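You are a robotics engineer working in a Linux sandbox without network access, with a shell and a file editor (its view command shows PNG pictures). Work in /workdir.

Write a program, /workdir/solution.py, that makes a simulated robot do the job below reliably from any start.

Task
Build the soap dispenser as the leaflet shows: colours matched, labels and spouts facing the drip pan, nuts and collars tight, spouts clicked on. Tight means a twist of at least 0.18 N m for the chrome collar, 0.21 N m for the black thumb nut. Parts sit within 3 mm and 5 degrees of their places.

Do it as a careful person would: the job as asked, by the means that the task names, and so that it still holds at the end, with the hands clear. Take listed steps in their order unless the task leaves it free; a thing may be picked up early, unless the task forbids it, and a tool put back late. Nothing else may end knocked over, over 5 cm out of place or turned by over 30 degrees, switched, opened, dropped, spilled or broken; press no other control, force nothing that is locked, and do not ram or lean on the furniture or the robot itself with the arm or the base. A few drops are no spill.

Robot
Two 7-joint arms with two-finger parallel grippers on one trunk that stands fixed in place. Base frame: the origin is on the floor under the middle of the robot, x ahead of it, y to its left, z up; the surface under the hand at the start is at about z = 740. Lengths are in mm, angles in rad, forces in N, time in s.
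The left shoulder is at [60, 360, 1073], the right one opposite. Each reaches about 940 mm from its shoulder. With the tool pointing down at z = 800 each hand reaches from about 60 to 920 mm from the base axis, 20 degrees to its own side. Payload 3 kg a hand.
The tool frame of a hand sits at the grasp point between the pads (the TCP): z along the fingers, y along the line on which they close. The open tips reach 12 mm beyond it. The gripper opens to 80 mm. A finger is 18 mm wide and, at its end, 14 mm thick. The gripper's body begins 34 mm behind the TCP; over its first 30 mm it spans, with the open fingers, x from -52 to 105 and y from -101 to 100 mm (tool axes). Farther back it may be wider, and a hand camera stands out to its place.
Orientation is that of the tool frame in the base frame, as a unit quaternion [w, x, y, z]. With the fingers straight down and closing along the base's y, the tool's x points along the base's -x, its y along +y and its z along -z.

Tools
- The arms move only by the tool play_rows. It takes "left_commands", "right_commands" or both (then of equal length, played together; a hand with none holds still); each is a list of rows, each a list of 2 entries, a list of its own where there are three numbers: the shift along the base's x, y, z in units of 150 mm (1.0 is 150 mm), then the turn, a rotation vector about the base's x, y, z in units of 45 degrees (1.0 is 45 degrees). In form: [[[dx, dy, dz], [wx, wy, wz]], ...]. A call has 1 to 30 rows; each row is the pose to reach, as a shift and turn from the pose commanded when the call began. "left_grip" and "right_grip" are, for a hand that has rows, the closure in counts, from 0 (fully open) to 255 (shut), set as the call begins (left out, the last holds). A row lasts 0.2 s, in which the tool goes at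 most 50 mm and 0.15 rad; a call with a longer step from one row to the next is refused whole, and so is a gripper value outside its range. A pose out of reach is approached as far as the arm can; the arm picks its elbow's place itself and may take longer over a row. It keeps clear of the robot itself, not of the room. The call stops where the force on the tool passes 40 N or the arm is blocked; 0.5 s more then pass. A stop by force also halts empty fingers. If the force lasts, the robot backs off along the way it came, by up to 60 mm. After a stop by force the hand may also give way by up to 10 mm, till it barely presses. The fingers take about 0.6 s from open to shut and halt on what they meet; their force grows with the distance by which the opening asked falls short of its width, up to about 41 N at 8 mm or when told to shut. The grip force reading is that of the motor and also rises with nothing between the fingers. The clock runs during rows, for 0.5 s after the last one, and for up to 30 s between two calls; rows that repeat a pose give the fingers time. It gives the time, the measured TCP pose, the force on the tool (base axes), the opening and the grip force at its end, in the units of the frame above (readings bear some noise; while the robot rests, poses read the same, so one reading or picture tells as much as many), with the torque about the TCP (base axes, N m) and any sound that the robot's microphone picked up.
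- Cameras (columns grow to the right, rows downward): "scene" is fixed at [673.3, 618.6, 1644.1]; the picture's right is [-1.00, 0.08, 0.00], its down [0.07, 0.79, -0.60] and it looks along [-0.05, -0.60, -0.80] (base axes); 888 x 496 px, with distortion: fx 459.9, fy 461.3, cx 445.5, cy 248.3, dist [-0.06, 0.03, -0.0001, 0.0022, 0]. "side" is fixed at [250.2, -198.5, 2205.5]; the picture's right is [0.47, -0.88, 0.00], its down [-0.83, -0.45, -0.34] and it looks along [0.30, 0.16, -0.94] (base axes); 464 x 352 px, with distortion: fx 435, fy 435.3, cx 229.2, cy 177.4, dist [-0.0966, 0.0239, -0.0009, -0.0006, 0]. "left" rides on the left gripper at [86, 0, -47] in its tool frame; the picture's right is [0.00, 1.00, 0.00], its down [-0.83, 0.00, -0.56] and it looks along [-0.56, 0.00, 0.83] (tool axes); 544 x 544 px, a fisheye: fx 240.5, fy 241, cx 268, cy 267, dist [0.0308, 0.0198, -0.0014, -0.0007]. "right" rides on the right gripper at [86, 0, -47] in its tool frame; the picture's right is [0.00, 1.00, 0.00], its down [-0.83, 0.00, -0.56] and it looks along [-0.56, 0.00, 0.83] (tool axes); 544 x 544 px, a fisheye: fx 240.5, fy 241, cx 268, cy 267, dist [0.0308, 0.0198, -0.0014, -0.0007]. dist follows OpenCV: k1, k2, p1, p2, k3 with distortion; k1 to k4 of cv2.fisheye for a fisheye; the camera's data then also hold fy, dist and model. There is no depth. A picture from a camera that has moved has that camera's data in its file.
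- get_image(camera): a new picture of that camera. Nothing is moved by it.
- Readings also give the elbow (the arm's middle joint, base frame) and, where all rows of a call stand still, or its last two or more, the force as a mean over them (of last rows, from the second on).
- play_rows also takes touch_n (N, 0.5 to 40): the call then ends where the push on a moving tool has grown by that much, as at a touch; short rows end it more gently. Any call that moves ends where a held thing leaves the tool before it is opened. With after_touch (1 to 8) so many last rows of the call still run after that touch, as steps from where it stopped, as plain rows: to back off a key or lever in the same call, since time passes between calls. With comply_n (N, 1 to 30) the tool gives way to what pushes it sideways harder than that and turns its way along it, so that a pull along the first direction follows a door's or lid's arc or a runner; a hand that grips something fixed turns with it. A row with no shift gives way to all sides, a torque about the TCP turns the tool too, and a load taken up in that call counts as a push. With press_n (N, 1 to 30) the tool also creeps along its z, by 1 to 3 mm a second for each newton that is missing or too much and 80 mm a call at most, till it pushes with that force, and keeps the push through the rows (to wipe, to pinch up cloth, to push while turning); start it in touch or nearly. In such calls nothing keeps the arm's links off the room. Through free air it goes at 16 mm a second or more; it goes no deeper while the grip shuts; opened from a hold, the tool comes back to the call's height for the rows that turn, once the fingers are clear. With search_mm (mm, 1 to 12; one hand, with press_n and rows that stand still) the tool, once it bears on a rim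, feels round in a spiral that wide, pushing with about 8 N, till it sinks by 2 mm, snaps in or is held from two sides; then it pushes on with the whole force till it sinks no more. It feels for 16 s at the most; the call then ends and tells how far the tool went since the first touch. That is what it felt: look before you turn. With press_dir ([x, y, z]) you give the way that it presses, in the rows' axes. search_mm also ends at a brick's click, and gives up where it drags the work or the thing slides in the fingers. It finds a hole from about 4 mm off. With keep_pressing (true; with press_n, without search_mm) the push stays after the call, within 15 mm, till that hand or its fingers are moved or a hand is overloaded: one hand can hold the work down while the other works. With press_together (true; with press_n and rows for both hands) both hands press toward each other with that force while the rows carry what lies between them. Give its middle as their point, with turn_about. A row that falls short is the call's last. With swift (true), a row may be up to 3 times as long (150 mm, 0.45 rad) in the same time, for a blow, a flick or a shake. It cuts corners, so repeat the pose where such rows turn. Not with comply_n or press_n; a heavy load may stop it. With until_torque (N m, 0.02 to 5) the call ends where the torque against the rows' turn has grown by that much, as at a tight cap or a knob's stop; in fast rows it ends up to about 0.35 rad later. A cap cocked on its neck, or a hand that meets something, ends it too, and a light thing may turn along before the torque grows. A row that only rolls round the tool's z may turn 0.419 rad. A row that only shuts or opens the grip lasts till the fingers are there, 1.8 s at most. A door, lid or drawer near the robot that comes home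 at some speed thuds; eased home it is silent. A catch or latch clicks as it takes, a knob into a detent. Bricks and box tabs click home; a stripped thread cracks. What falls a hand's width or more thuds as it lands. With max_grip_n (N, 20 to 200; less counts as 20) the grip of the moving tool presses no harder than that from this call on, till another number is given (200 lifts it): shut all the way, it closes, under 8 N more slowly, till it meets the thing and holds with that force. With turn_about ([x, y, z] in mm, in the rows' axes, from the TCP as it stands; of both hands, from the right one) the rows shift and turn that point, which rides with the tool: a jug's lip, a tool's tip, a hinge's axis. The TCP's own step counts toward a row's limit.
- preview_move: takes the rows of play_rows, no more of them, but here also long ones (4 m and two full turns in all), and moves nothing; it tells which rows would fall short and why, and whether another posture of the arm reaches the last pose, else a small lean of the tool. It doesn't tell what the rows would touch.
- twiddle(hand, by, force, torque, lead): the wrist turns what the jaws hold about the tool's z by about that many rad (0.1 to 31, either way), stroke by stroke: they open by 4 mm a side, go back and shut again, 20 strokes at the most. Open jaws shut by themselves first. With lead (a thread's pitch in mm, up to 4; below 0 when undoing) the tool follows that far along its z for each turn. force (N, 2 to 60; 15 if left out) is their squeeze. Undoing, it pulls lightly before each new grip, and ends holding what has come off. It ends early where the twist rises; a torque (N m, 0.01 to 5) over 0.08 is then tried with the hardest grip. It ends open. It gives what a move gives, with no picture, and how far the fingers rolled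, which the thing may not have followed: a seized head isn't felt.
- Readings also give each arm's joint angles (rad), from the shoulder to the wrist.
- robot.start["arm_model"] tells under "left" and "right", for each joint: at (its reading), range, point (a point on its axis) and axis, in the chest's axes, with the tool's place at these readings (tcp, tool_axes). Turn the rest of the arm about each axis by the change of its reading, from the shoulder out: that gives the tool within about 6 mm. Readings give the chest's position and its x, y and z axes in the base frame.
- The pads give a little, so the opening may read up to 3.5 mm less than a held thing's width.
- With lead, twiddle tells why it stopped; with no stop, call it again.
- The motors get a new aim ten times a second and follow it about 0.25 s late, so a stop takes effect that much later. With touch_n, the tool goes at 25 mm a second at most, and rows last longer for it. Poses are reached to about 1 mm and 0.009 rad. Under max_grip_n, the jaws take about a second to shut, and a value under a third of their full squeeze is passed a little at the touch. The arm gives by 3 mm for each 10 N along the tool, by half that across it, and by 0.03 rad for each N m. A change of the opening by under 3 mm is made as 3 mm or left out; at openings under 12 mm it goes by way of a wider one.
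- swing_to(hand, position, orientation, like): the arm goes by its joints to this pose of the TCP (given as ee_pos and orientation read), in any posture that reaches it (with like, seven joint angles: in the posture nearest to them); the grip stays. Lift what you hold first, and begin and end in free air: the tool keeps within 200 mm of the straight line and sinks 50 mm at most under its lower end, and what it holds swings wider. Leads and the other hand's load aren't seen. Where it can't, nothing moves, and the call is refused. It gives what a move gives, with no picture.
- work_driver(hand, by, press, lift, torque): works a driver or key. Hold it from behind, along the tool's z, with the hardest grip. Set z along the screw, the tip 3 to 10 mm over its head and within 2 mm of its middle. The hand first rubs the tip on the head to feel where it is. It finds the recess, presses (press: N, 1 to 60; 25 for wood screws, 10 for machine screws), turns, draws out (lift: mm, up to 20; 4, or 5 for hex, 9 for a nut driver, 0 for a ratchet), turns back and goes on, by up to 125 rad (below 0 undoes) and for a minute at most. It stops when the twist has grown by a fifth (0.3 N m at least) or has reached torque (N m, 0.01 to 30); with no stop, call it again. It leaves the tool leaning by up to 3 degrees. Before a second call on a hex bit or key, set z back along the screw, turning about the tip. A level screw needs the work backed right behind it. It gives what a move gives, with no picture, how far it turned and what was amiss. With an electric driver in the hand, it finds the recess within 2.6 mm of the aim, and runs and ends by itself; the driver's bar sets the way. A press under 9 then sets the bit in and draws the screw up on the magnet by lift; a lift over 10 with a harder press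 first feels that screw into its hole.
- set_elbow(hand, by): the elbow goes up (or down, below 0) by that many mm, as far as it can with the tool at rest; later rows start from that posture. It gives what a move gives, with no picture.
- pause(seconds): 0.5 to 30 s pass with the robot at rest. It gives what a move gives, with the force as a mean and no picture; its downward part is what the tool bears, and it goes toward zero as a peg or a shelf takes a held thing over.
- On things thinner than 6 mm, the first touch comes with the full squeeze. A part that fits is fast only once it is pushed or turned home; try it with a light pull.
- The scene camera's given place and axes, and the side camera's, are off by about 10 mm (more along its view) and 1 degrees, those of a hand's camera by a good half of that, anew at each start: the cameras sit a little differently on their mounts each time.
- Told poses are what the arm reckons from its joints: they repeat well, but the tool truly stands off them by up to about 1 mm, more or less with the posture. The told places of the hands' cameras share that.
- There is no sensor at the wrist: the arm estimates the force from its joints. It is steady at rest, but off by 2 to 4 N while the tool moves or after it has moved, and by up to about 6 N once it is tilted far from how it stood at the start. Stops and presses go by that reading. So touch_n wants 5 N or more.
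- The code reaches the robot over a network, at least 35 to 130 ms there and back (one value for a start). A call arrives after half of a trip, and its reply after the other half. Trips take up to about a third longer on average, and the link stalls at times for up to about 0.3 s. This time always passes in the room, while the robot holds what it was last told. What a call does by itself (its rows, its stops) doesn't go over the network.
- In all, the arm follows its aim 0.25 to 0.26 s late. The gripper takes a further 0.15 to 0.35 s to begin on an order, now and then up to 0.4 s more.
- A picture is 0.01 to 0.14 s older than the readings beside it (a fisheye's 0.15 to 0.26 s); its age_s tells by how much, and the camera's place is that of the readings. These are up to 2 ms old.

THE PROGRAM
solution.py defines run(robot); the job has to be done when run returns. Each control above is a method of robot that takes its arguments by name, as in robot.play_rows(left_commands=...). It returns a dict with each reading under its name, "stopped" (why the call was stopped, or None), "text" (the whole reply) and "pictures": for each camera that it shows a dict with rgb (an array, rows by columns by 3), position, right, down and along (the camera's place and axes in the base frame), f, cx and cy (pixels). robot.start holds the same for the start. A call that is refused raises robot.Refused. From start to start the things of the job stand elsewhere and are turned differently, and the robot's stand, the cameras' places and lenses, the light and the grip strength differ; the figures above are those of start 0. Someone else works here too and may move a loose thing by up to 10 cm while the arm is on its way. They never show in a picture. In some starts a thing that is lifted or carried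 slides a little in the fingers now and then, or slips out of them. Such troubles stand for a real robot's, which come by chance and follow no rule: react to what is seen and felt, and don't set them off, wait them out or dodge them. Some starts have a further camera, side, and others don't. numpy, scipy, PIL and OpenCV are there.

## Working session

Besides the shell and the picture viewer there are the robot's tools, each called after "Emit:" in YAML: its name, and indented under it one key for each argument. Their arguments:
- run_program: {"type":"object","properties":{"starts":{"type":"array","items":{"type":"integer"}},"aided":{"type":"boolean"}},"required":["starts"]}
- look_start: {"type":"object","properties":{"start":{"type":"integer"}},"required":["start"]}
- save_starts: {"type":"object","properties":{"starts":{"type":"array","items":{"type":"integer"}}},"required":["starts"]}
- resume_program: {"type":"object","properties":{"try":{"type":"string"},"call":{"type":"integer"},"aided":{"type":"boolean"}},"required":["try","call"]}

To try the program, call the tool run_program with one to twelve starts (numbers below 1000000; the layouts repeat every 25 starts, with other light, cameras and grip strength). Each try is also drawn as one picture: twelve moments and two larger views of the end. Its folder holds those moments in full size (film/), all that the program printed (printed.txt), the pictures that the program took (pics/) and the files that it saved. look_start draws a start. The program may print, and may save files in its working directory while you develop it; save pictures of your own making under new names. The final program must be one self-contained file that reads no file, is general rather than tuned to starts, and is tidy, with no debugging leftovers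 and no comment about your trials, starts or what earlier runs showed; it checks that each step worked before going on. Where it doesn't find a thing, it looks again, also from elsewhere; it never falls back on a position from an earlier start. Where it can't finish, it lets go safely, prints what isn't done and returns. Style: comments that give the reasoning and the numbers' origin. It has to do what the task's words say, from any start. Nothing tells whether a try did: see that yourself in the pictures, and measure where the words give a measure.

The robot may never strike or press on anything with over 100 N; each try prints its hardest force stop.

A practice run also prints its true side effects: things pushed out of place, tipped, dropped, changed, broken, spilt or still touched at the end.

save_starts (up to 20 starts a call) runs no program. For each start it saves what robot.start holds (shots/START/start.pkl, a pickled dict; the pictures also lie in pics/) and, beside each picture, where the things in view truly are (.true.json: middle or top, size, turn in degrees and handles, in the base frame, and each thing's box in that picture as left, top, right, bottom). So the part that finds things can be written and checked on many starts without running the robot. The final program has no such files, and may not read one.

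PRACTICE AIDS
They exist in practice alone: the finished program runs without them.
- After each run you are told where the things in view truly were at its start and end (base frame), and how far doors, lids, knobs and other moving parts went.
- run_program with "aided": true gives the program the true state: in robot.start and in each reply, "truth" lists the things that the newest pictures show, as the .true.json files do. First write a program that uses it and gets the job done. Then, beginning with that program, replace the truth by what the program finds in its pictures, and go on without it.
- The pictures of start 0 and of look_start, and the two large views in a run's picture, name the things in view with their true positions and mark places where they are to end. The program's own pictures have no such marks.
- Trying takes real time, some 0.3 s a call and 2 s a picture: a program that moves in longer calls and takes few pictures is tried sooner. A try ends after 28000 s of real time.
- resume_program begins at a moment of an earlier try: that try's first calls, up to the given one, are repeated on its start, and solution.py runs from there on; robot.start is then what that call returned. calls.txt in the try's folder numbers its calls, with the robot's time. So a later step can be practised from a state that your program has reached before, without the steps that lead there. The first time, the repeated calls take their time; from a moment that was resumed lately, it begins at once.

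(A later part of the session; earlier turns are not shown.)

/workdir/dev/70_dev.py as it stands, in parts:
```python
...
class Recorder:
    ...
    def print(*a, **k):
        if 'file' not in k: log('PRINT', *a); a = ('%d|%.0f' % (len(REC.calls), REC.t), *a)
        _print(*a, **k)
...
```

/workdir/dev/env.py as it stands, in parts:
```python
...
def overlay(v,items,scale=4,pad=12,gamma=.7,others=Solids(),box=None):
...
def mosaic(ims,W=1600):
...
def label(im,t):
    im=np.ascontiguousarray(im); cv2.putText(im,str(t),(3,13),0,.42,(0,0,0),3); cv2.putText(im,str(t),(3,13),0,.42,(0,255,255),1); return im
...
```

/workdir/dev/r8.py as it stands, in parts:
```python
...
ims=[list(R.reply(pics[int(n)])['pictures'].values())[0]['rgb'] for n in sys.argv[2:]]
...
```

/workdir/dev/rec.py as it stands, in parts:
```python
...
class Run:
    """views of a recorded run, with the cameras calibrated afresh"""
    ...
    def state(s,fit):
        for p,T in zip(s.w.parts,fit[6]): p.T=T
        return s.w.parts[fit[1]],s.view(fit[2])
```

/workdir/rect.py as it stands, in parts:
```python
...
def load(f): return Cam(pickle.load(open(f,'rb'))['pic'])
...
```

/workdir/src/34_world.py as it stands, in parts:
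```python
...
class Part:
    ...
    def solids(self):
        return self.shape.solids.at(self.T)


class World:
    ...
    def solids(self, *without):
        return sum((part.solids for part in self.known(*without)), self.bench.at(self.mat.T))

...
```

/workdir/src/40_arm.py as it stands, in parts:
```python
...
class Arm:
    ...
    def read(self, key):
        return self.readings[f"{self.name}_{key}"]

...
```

View /workdir/runs/019_start19/film.png

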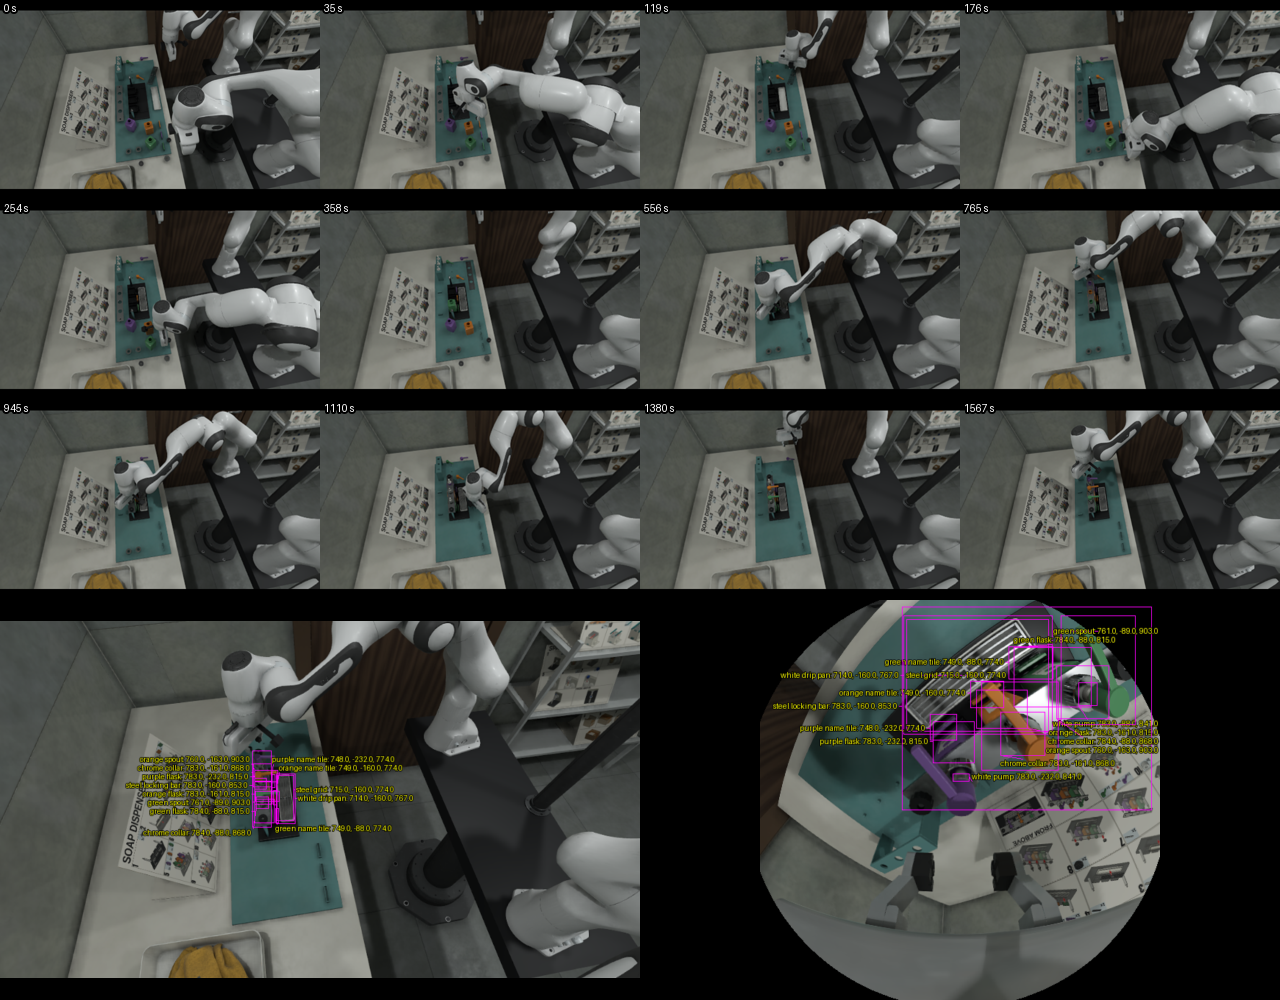

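```bash
cd /workdir && sel(){ awk -F'|' -v a=$2 -v b=$3 '$1>=a && $1<=b' runs/$1/log.txt | cut -c1-${4:-175}; }; sel 019_start19 310 319; sel 019_start19 328 358 | sed 's/Mz.*q[-0-9.,]* / /'; sel 019_start19 484 492; grep -n "passed its limit\|force on" runs/019_start19/log.txt | cut -c1-200
```

```text
310|639     r roll 11 783.1,-28.7,872.5 d 0.2,0.4,0.5 a0.5 F -1.6,-1.0,0.7 Mz0.08 j-2.838 q0.2,1.1,0.4,-0.4 g36.6/0  
311|640     r tighten 1 783.9,-29.8,871.2 d 0.7,-0.3,-0.3 a0.4 F -0.9,-1.0,0.3 Mz0.14 j-2.827 q0.2,1.1,0.4,-0.4 g36.6/0  
312|642     r grip 1 783.8,-29.3,871.2 d -0.1,0.5,-0.0 a0.4 F -1.1,-1.3,0.5 Mz0.16 j-2.827 q0.2,1.2,0.4,-0.4 g27.0/25  
313|645     r roll 12 783.5,-29.4,870.1 d -0.3,-0.1,-0.3 a17.7 F 2.0,0.5,-1.0 Mz0.44 j0.806 q0.5,1.1,-0.1,0.1 g26.6/20 12 (right hand): the torque grew by the amount asked; th
314|646     r roll 4 783.4,-29.4,870.1 d -0.1,0.0,0.0 a0.0 F 0.0,-1.3,-1.0 Mz0.42 j1.005 q0.5,1.1,-0.1,0.1 g27.4/27  
315|647     r grip 1 783.4,-29.4,870.0 d -0.0,-0.0,-0.1 a0.5 F -0.8,-1.0,-1.1 Mz0.21 j1.014 q0.5,1.1,-0.1,0.1 g37.4/0  
315|647 TWIST 229 0.28
316|650     r roll 10 783.4,-29.0,871.0 d 0.0,0.4,0.2 a0.9 F 0.3,-1.9,-0.7 Mz0.18 j-2.838 q0.2,1.1,0.4,-0.4 g37.4/0  
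317|651     r grip 1 783.7,-29.2,871.1 d 0.3,-0.2,0.1 a1.0 F 0.3,-1.7,0.0 Mz0.23 j-2.831 q0.2,1.2,0.4,-0.4 g27.4/25  
318|653     r roll 4 783.3,-29.3,871.1 d -0.4,-0.1,0.0 a0.6 F -0.5,-0.7,-0.8 Mz0.28 j-2.634 q0.2,1.1,0.4,-0.4 g27.0/24  
319|654     r grip 1 783.3,-29.3,871.1 d 0.0,0.0,0.0 a0.5 F -0.9,-1.3,-0.4 Mz0.01 j-2.625 q0.2,1.1,0.4,-0.4 g37.0/0  
319|654 TWIST 12 0.29
328|672   fit check_hold nut e0.52 d 0.1,0.0,-0.1 r -0.0,3.2,-0.0  pic 77
328|672   base check_host e0.76 d -0.8,0.1 r0.18 782.6,-159.4 pic 77
329|673     r line 1 783.0,-289.3,896.4 d -0.2,0.2,-0.3 a0.3 F -0.5,-1.7,0.7  g26.6/43  
330|674     r line 3 783.4,-290.1,886.2 d 0.2,-0.6,0.5 a0.3 F 0.0,-0.8,-0.1  g26.6/43  
331|676     r line 4 782.9,-289.5,880.4 d -0.3,0.0,9.7 a0.4 F -0.7,-1.1,1.4  g26.6/42 3 (right hand): the force on the tool changed by as much a
332|676     r line 2 783.0,-289.5,880.4 d -0.2,0.0,9.7 a0.3 F -1.0,-0.8,-0.2  g26.6/43 2 (right hand): the force on the tool changed by as much 
333|677     r insert 1 783.0,-289.5,880.4 d 0.0,0.0,-1.0 a0.0 F -0.8,-0.6,-1.9  g26.6/43  
334|685     r feel 3 782.9,-289.6,880.3 d -0.1,-0.1,-0.1 a1.2 F -2.2,-1.3,1.1  g26.6/43 3 (right hand): it sank and bears again, or is held from
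335|686     r insert 2 783.6,-289.5,883.0 d -0.7,0.0,-0.3 a0.4 F -5.3,0.4,-0.1  g26.6/43  
336|687     r line 3 783.7,-289.4,880.3 d -0.6,0.1,9.6 a0.1 F -5.0,-0.9,0.8  g26.6/43 3 (right hand): the force on the tool changed by as much a
337|688     r line 2 783.8,-289.4,880.3 d -0.5,0.1,9.6 a0.1 F -1.9,-1.9,0.1  g26.6/42 2 (right hand): the force on the tool changed by as much a
338|689     r insert 2 784.3,-289.4,882.4 d 0.6,-0.8,-0.9 a0.2 F -4.0,-2.8,-1.7  g26.6/43  
339|691     r line 3 783.9,-289.3,880.3 d 0.2,-0.7,9.6 a0.3 F -0.3,-1.9,-0.9  g26.6/42 3 (right hand): the force on the tool changed by as much 
340|692     r line 2 783.8,-289.1,880.3 d 0.1,-0.5,9.6 a0.3 F -1.8,-4.4,-0.4  g26.6/43 2 (right hand): the force on the tool changed by as much 
341|693     r insert 2 783.4,-288.8,883.0 d 0.8,-0.2,-0.3 a0.4 F 0.7,-4.7,0.1  g26.6/43  
342|694     r line 3 783.8,-289.2,880.4 d 1.2,-0.6,9.7 a0.3 F -0.5,-3.7,0.9  g26.6/43 3 (right hand): the force on the tool changed by as much a
343|695     r line 2 783.7,-289.2,880.4 d 1.1,-0.6,9.7 a0.4 F -0.8,-3.7,1.2  g26.6/43 2 (right hand): the force on the tool changed by as much a
344|696     r insert 2 783.1,-288.6,882.9 d 1.0,0.9,-0.5 a0.2 F 4.0,-5.4,-0.4  g26.6/44  
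345|697     r line 3 783.1,-289.1,880.2 d 1.0,0.4,9.5 a0.1 F 3.7,-4.7,-0.1  g26.6/43 3 (right hand): the force on the tool changed by as much as
346|698     r line 2 783.0,-289.2,880.2 d 0.9,0.3,9.5 a0.1 F 5.1,-3.2,0.7  g26.6/43 2 (right hand): the force on the tool changed by as much as 
347|699     r insert 2 782.2,-289.2,882.5 d -0.4,1.3,-0.7 a0.1 F 6.9,-2.6,-1.0  g26.6/43  
348|701     r line 3 782.6,-289.2,880.2 d -0.0,1.3,9.5 a0.1 F 4.4,-2.4,-0.1  g26.3/43 3 (right hand): the force on the tool changed by as much a
349|702     r line 2 782.6,-289.2,880.2 d -0.0,1.3,9.5 a0.1 F 4.6,-2.5,-0.3  g26.3/43 2 (right hand): the force on the tool changed by as much a
350|703     r insert 2 782.2,-289.7,882.5 d -1.5,0.8,-0.7 a0.4 F 1.5,-0.2,-1.7  g26.3/43  
351|704     r line 3 782.8,-290.0,880.2 d -0.9,0.5,9.5 a0.5 F 0.4,1.6,-1.0  g26.3/43 3 (right hand): the force on the tool changed by as much as
352|705     r line 2 782.9,-290.0,880.2 d -0.8,0.5,9.5 a0.3 F -0.7,0.0,-0.5  g26.3/43 2 (right hand): the force on the tool changed by as much a
353|706     r insert 2 783.7,-289.7,882.9 d -1.4,-1.3,-0.3 a0.6 F -3.8,-1.0,-0.6  g26.3/43  
354|707     r line 3 783.5,-289.6,880.1 d -1.6,-1.2,9.4 a0.7 F -5.9,-2.7,1.1  g26.3/43 3 (right hand): the force on the tool changed by as much 
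355|708     r line 2 783.5,-289.5,880.1 d -1.6,-1.1,9.4 a0.5 F -5.7,-2.4,1.2  g26.3/43 2 (right hand): the force on the tool changed by as much 
356|710     r grip 1 783.5,-289.6,880.1 d -0.0,-0.1,0.0 a0.0 F -1.1,-1.8,0.0  g38.5/0  
357|712     r line 6 784.6,-289.4,944.9 d 1.1,0.2,-0.2 a0.6 F -1.2,-0.7,0.7  g38.5/0  
358|712   fit verify nut e0.65 d 1.1,-0.2,0.1 r 0.0,-0.0,-0.0  pic 78
358|712 TIGHTEN nut
484|951     r tighten 1 783.4,-88.1,877.5 d -0.1,0.1,0.5 a0.4 F 0.7,-2.0,-0.2 Mz0.18 j-2.768 q0.1,1.0,0.5,-0.5 g43.7/0  
485|953     r grip 1 783.4,-88.1,877.6 d 0.0,0.0,0.1 a0.0 F 0.7,-1.9,-0.2 Mz0.18 j-2.768 q0.1,1.0,0.5,-0.5 g33.3/25  
486|956     r roll 12 783.9,-88.0,875.6 d 0.5,0.1,-0.2 a0.2 F -0.8,-3.6,-0.4 Mz0.26 j1.091 q0.4,1.0,-0.1,0.1 g32.6/23  
487|957     r roll 4 784.0,-88.4,875.5 d 0.1,-0.4,-0.0 a0.6 F -0.7,-1.9,0.6 Mz0.58 j1.279 q0.5,1.0,-0.2,0.2 g32.6/23  
488|958     r grip 1 783.9,-88.4,875.5 d -0.1,0.0,0.0 a0.6 F -0.8,-1.7,0.6 Mz0.21 j1.288 q0.5,1.0,-0.2,0.2 g43.7/0  
488|958 TWIST 247 0.32
489|961     r roll 11 783.7,-88.6,877.0 d -0.2,-0.2,-0.4 a0.5 F 0.8,-2.0,0.0 Mz0.21 j-2.782 q0.1,1.0,0.5,-0.5 g43.7/0  
490|963     r grip 1 783.7,-88.5,877.1 d 0.0,0.1,0.1 a0.4 F 0.7,-1.3,0.3 Mz0.17 j-2.777 q0.1,1.0,0.5,-0.5 g32.9/24  
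491|964     r roll 4 783.6,-88.0,877.2 d -0.1,0.5,0.2 a0.6 F 0.9,-2.5,0.9 Mz0.42 j-2.587 q0.1,1.0,0.5,-0.5 g32.9/24  
492|965     r grip 1 783.7,-88.0,877.2 d 0.1,-0.0,-0.0 a0.6 F 0.7,-2.5,0.8 Mz0.03 j-2.578 q0.1,1.0,0.5,-0.4 g44.0/0  
492|965 TWIST 12 0.32
8:8|14     r travel 6 519.1,-669.1,1030.6 d -0.9,0.9,0.6 a0.4 F 0.4,0.2,-0.4 Mz0.17 j-0.609 q-0.3,0.1,-0.3,0.0 g79.9/0 6 (right hand): the force on the tool passed its limit at 40 
56:52|112     r line 4 691.4,-159.5,777.6 d 0.1,0.2,7.3 a0.2 F -1.3,-0.6,0.2 Mz0.20 j-1.096 q0.1,0.8,0.2,-0.3 g1.9/43 4 (right hand): the force on the tool changed by as much as  
74:66|132     r line 5 714.4,-159.8,787.0 d 0.7,-0.2,6.0 a0.6 F -0.5,-0.7,0.2 Mz0.09 j-1.117 q0.1,0.8,0.2,-0.3 g3.3/43 5 (right hand): the force on the tool changed by as much as  
109:93|190     l line 4 743.8,-87.4,798.1 d -0.4,0.2,14.5 a0.4 F 0.7,0.8,0.1 Mz-0.06 j0.852 q0.6,1.1,-0.0,-0.3 g42.9/43 3 (left hand): the force on the tool changed by as much as w 
110:94|191     l line 3 744.4,-87.5,790.7 d 0.2,0.1,7.1 a0.3 F 0.4,0.6,1.5 Mz-0.15 j0.853 q0.6,1.1,-0.0,-0.3 g42.9/43 3 (left hand): the force on the tool changed by as much as w 
134:111|221     r line 4 743.4,-159.9,791.7 d -0.0,-0.4,7.3 a0.2 F 0.2,-0.9,0.8 Mz0.20 j0.805 q0.1,0.8,0.1,-0.6 g42.9/43 4 (right hand): the force on the tool changed by as much as  
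169:140|292     r line 4 745.2,-231.3,790.8 d 0.6,0.2,7.3 a0.6 F 0.5,-1.8,1.0 Mz0.14 j0.724 q-0.2,0.8,0.4,-0.8 g42.9/42 4 (right hand): the force on the tool changed by as much as  
187:154|320     r line 6 637.9,-348.8,762.2 d 0.8,0.4,7.1 a0.1 F -2.1,-2.1,0.0 Mz0.17 j0.312 q-0.5,0.8,0.5,-0.5 g44.0/43 6 (right hand): the force on the tool changed by as much as  
203:168|351     r line 7 782.7,-85.4,844.4 d -0.5,0.3,7.8 a0.4 F -0.7,-1.4,0.1 Mz0.32 j-0.901 q0.0,1.2,0.8,-0.8 g47.4/43 7 (right hand): the force on the tool changed by as much as  
227:187|395     r line 7 783.9,-159.6,866.6 d 0.6,-0.1,7.9 a0.3 F -2.4,-0.8,0.3 Mz0.10 j0.276 q0.3,0.9,0.0,-0.0 g23.3/43 7 (right hand): the force on the tool changed by as much as  
247:201|417     r line 7 781.4,-230.4,867.4 d -0.2,0.0,7.5 a0.4 F 0.1,-1.7,0.5 Mz0.19 j0.819 q0.4,0.7,-0.2,-0.1 g22.9/43 7 (right hand): the force on the tool changed by as much as  
274:224|466     r line 7 782.9,-159.8,863.5 d -0.4,-0.0,7.4 a0.2 F 0.0,-1.3,-0.9 Mz0.18 j-1.169 q0.1,0.9,0.3,-0.3 g41.1/44 7 (right hand): the force on the tool changed by as much as  
311:258|536     l line 3 781.4,-28.8,879.0 d -0.2,-0.2,7.5 a0.1 F 0.4,1.3,1.6 Mz-0.11 j0.045 q0.4,1.1,0.2,-0.2 g26.6/43 3 (left hand): the force on the tool changed by as much as w 
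397:331|676     r line 4 782.9,-289.5,880.4 d -0.3,0.0,9.7 a0.4 F -0.7,-1.1,1.4 Mz0.08 j0.065 q0.2,0.8,-0.1,0.1 g26.6/42 3 (right hand): the force on the tool changed by as much as  
398:332|676     r line 2 783.0,-289.5,880.4 d -0.2,0.0,9.7 a0.3 F -1.0,-0.8,-0.2 Mz0.07 j0.063 q0.2,0.8,-0.1,0.1 g26.6/43 2 (right hand): the force on the tool changed by as much as  
402:336|687     r line 3 783.7,-289.4,880.3 d -0.6,0.1,9.6 a0.1 F -5.0,-0.9,0.8 Mz0.10 j0.061 q0.2,0.8,-0.1,0.1 g26.6/43 3 (right hand): the force on the tool changed by as much as  
403:337|688     r line 2 783.8,-289.4,880.3 d -0.5,0.1,9.6 a0.1 F -1.9,-1.9,0.1 Mz0.08 j0.061 q0.2,0.8,-0.1,0.1 g26.6/42 2 (right hand): the force on the tool changed by as much as  
405:339|691     r line 3 783.9,-289.3,880.3 d 0.2,-0.7,9.6 a0.3 F -0.3,-1.9,-0.9 Mz0.12 j0.059 q0.2,0.8,-0.1,0.1 g26.6/42 3 (right hand): the force on the tool changed by as much as  
406:340|692     r line 2 783.8,-289.1,880.3 d 0.1,-0.5,9.6 a0.3 F -1.8,-4.4,-0.4 Mz0.15 j0.061 q0.2,0.8,-0.1,0.1 g26.6/43 2 (right hand): the force on the tool changed by as much as  
408:342|694     r line 3 783.8,-289.2,880.4 d 1.2,-0.6,9.7 a0.3 F -0.5,-3.7,0.9 Mz0.13 j0.058 q0.2,0.8,-0.1,0.1 g26.6/43 3 (right hand): the force on the tool changed by as much as  
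409:343|695     r line 2 783.7,-289.2,880.4 d 1.1,-0.6,9.7 a0.4 F -0.8,-3.7,1.2 Mz0.18 j0.061 q0.2,0.8,-0.1,0.1 g26.6/43 2 (right hand): the force on the tool changed by as much as  
411:345|697     r line 3 783.1,-289.1,880.2 d 1.0,0.4,9.5 a0.1 F 3.7,-4.7,-0.1 Mz0.16 j0.063 q0.2,0.8,-0.1,0.1 g26.6/43 3 (right hand): the force on the tool changed by as much as  
412:346|698     r line 2 783.0,-289.2,880.2 d 0.9,0.3,9.5 a0.1 F 5.1,-3.2,0.7 Mz0.09 j0.061 q0.2,0.8,-0.1,0.1 g26.6/43 2 (right hand): the force on the tool changed by as much as  
414:348|701     r line 3 782.6,-289.2,880.2 d -0.0,1.3,9.5 a0.1 F 4.4,-2.4,-0.1 Mz0.16 j0.061 q0.2,0.8,-0.1,0.1 g26.3/43 3 (right hand): the force on the tool changed by as much as  
415:349|702     r line 2 782.6,-289.2,880.2 d -0.0,1.3,9.5 a0.1 F 4.6,-2.5,-0.3 Mz0.19 j0.061 q0.2,0.8,-0.1,0.1 g26.3/43 2 (right hand): the force on the tool changed by as much as  
417:351|704     r line 3 782.8,-290.0,880.2 d -0.9,0.5,9.5 a0.5 F 0.4,1.6,-1.0 Mz0.17 j0.065 q0.1,0.8,-0.1,0.1 g26.3/43 3 (right hand): the force on the tool changed by as much as  
418:352|705     r line 2 782.9,-290.0,880.2 d -0.8,0.5,9.5 a0.3 F -0.7,0.0,-0.5 Mz0.21 j0.056 q0.1,0.8,-0.1,0.1 g26.3/43 2 (right hand): the force on the tool changed by as much as  
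420:354|707     r line 3 783.5,-289.6,880.1 d -1.6,-1.2,9.4 a0.7 F -5.9,-2.7,1.1 Mz0.22 j0.072 q0.2,0.8,-0.1,0.1 g26.3/43 3 (right hand): the force on the tool changed by as much as  
421:355|708     r line 2 783.5,-289.5,880.1 d -1.6,-1.1,9.4 a0.5 F -5.7,-2.4,1.2 Mz0.00 j0.072 q0.2,0.8,-0.1,0.1 g26.3/43 2 (right hand): the force on the tool changed by as much as  
505:424|844     r line 8 781.6,-88.5,899.2 d -0.1,0.1,7.6 a0.1 F -0.5,0.0,1.2 Mz0.17 j0.110 q0.4,0.8,0.0,-0.0 g7.0/43 8 (right hand): the force on the tool changed by as much as  
524:438|868     r line 8 783.1,-160.3,897.6 d 0.6,0.3,7.1 a0.3 F -0.3,-0.8,1.8 Mz0.12 j0.014 q0.2,0.8,0.0,-0.0 g6.7/43 8 (right hand): the force on the tool changed by as much as  
543:452|893     r line 8 782.8,-233.0,897.2 d 0.2,-0.4,7.3 a0.1 F -2.2,-1.4,-0.1 Mz0.13 j-0.082 q0.1,0.7,0.0,-0.0 g7.0/43 8 (right hand): the force on the tool changed by as much as  
561:466|916     r line 4 781.3,-88.3,891.0 d 0.7,0.7,15.1 a0.4 F 0.0,-1.3,-0.1 Mz0.17 j0.147 q0.4,0.8,0.0,-0.1 g32.6/43 4 (right hand): the force on the tool changed by as much as  
562:467|917     r line 4 780.5,-88.8,883.6 d -0.1,0.2,7.7 a0.3 F -1.2,-1.1,1.6 Mz0.17 j0.143 q0.3,0.8,0.0,-0.1 g32.6/43 4 (right hand): the force on the tool changed by as much as  
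605:504|990     l line 6 634.6,-97.6,763.8 d -0.5,-0.3,6.2 a0.3 F -0.7,0.3,0.7 Mz-0.03 j0.061 q0.5,1.0,0.3,-0.4 g33.3/43 6 (left hand): the force on the tool changed by as much as w 
623:518|1018     r line 4 784.4,-160.1,882.7 d 0.2,0.1,7.3 a0.2 F 0.5,-1.8,0.3 Mz0.26 j0.101 q0.1,0.9,0.2,-0.2 g32.6/43 4 (right hand): the force on the tool changed by as much as  
669:557|1092     l line 6 635.0,-97.3,764.7 d 0.2,-0.3,6.6 a0.1 F 0.3,0.6,0.0 Mz-0.04 j0.024 q0.5,1.0,0.2,-0.3 g33.3/43 6 (left hand): the force on the tool changed by as much as w 
687:571|1119     r line 4 784.2,-232.2,881.7 d 0.1,-0.2,6.6 a0.4 F -0.4,-0.5,1.0 Mz0.32 j0.075 q-0.1,0.8,0.4,-0.3 g32.6/44 4 (right hand): the force on the tool changed by as much as  
818:695|1398     r line 7 692.7,128.2,764.7 d -0.3,0.1,8.3 a0.2 F 0.7,-1.2,0.5 Mz0.23 j0.300 q0.5,1.2,0.3,-0.4 g68.1/43 7 (right hand): the force on the tool changed by as much as  
833:709|1432     l grip 1 696.5,132.7,767.7 d 0.9,1.6,1.3 a0.3 F -0.2,-1.3,-1.8 Mz-0.14 j0.628 q0.2,1.2,0.0,0.4 g0.0/29 1 (left hand): the force on the tool passed its limit at 40  
860:737|1493     l line 6 629.6,-96.5,772.3 d -0.3,-0.0,8.2 a0.4 F -0.3,0.6,1.6 Mz-0.14 j0.972 q1.2,1.0,-0.6,-0.1 g68.1/43 6 (left hand): the force on the tool changed by as much as w 
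869:744|1512     r travel 16 519.4,-669.1,1031.0 d -0.6,0.9,1.0 a0.5 F -0.8,1.8,0.7 Mz0.22 j-0.597 q-0.5,0.1,-0.1,0.0 g40.0/0 16 (right hand): the force on the tool passed its limit at 4 
```

```bash
cd /workdir && cat dev/r8.py; cat > dev/v1.py <<'E'
# overlay of logged fits: run pic...
exec(open('/workdir/dev/rec.py').read())
R=Run(sys.argv[1]); ims=[]
for n in map(int,sys.argv[2:]):
    f=[f for f in R.fits if f[2]==n and f[0]!='check_host'][-1]; p,v=R.state(f)
    for T,t in((f[3],'guess'),(f[4],'fit')): ims.append(label(overlay(v,[(p.shape,T)],380,others=R.w.solids(p),pad=25),'%d %s %s %s'%(n,f[0],p.name,t)))
cv2.imwrite('v/a.png',mosaic(ims,1560))
E
python dev/v1.py 019_start19 106 107 109 110 152 153
```

```text
import sys; exec(open('/workdir/dev/rec.py').read())
# r8 run pic pic ... : raw pictures side by side
R=Replay(sys.argv[1]); pics=[k for k,c in enumerate(R.d['calls']) if c[0]=='get_image']
ims=[list(R.reply(pics[int(n)])['pictures'].values())[0]['rgb'] for n in sys.argv[2:]]
while len(ims)%3: ims.append(ims[0]*0)
cv2.imwrite('v/a.png',np.vstack([np.hstack(ims[i:i+3]) for i in range(0,len(ims),3)])[...,::-1])
```

View /workdir/v/a.png

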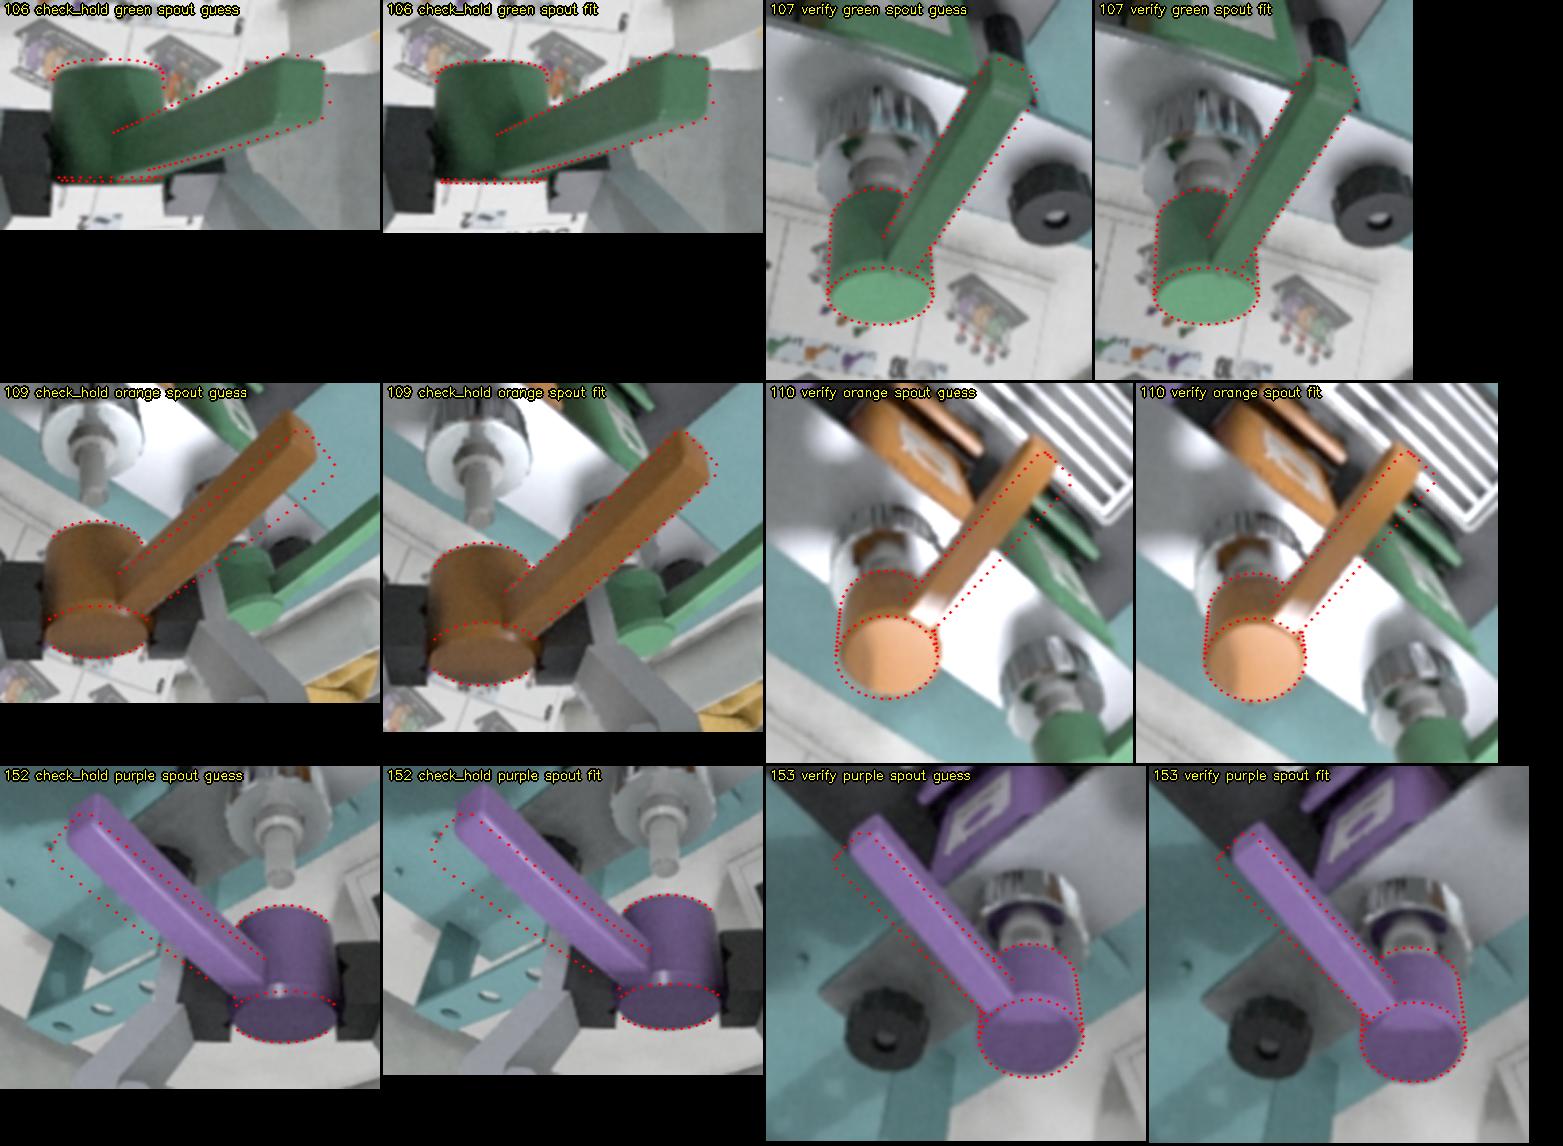

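```bash
cd /workdir && cat dev/75_exp.py | cut -c1-260 | head -30; python - <<'E'
import pickle,glob,collections,re
c=collections.Counter()
for f in glob.glob('/workdir/runs/01[89]_*/rec.pkl'):
    for n,k,q in pickle.load(open(f,'rb'))['calls']:
        if 'search_mm' in k and isinstance(q,dict): c[re.sub(r'[0-9.]+','#',str(q['stopped']))]+=1
for k,v in c.items(): print(v,k)
E
```

```text
# ---- experiments
KEYS = {581.1: 0, 467.4: 1, 490.9: 2, 548.8: 3, 600.2: 4, 527.4: 5, 588.0: 6, 602.7: 7, 528.1: 8, 563.7: 9, 517.1: 10, 521.8: 11, 634.8: 12, 627.7: 13, 581.8: 14, 508.7: 15, 543.7: 16, 575.4: 17, 559.2: 18, 567.3: 19, 530.0: 20, 564.2: 21, 530.5: 22, 576.2: 23
_build, _steps = Job.build, Job.steps
def only(*kinds): Job.steps = lambda j: [p for p in _steps(j) if p.kind.name in kinds]
def tr(j, arm, p):
    j.look(arm); t = [t for t in REC.truth if p.kind.name in t['name'] and (p.tone not in POCKETS or p.tone in t['name'])]
    return 'truth ' + (f1(np.array(t[0]['centre']) - place(p.seat, p.kind.middle)) + ' ' + str({k: v for k, v in t[0].items() if k not in ('centre', 'name', 'box', 'boxes')})[:130] if t else '-')
def trials(j, part, offsets, wide=3):
    j.find(part); move = j.next_move(part, False, [])
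    j.look(move.arm, raised(move.start @ move.grasp, HOVER), move.opening)
    j.pick(part, move); arm = move.arm; spin = inverse(part.seat) @ move.to; entry = ENTRY[part.kind.name]
    tool = part.seat @ spin @ inverse(arm.hold)
    j.look(arm, raised(tool, 35))
    for k, (dx, dy) in enumerate(offsets):
        aim = shift(dx, dy, 0) @ tool; t0 = REC.t
        arm.line(raised(aim, entry + 6), DESCENT); arm.play([raised(aim, entry + 1)] * 2)
        r = j.robot.play_rows(**{arm.name + '_commands': [[[0, 0, 0], [0, 0, 0]]] * 3}, press_n=8, search_mm=wide, press_dir=[0, 0, -1])
        j.readings.update(r)
        log('TRIAL', short(part), dx, dy, 'end', f1(arm.pose[:3, 3] - tool[:3, 3]), 'F', f1(arm.read('wrist_force')), '%.1fs' % (REC.t - t0), tr(j, arm, part), '|', r['stopped'], '|', [l for l in r['text'].split('\n') if not l.startswith(('left_', 'right_', 'c
        if k + 1 < len(offsets): arm.line(raised(arm.pose, 18), 10)
    j.release(arm); part.placed = True
    log('END', tr(j, arm, part))
def build(j):
    n = KEYS[j.robot.start['left_ee_pos'][0]]; w = j.world
    if n in (4, 10): only('flask', 'bar', 'nut'); return _build(j)
    if n in (2, 13, 17): only('flask', 'pump', 'collar', 'spout'); return _build(j)
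    j.begin(); w.base.placed = True; j.steps()
    if n in (0, 7): GRIPS['tile'] = [grip((-2, 0, 22), 6, 44, ALONG_Y, 42, (12, 8))]
    if n in (0, 7, 5):
20 stopped in row # (left hand): it sank and bears again, or is held from two sides; the commanded pose is now the measured one
12 stopped in row # (right hand): it sank and bears again, or is held from two sides; the commanded pose is now the measured one
6 None
```

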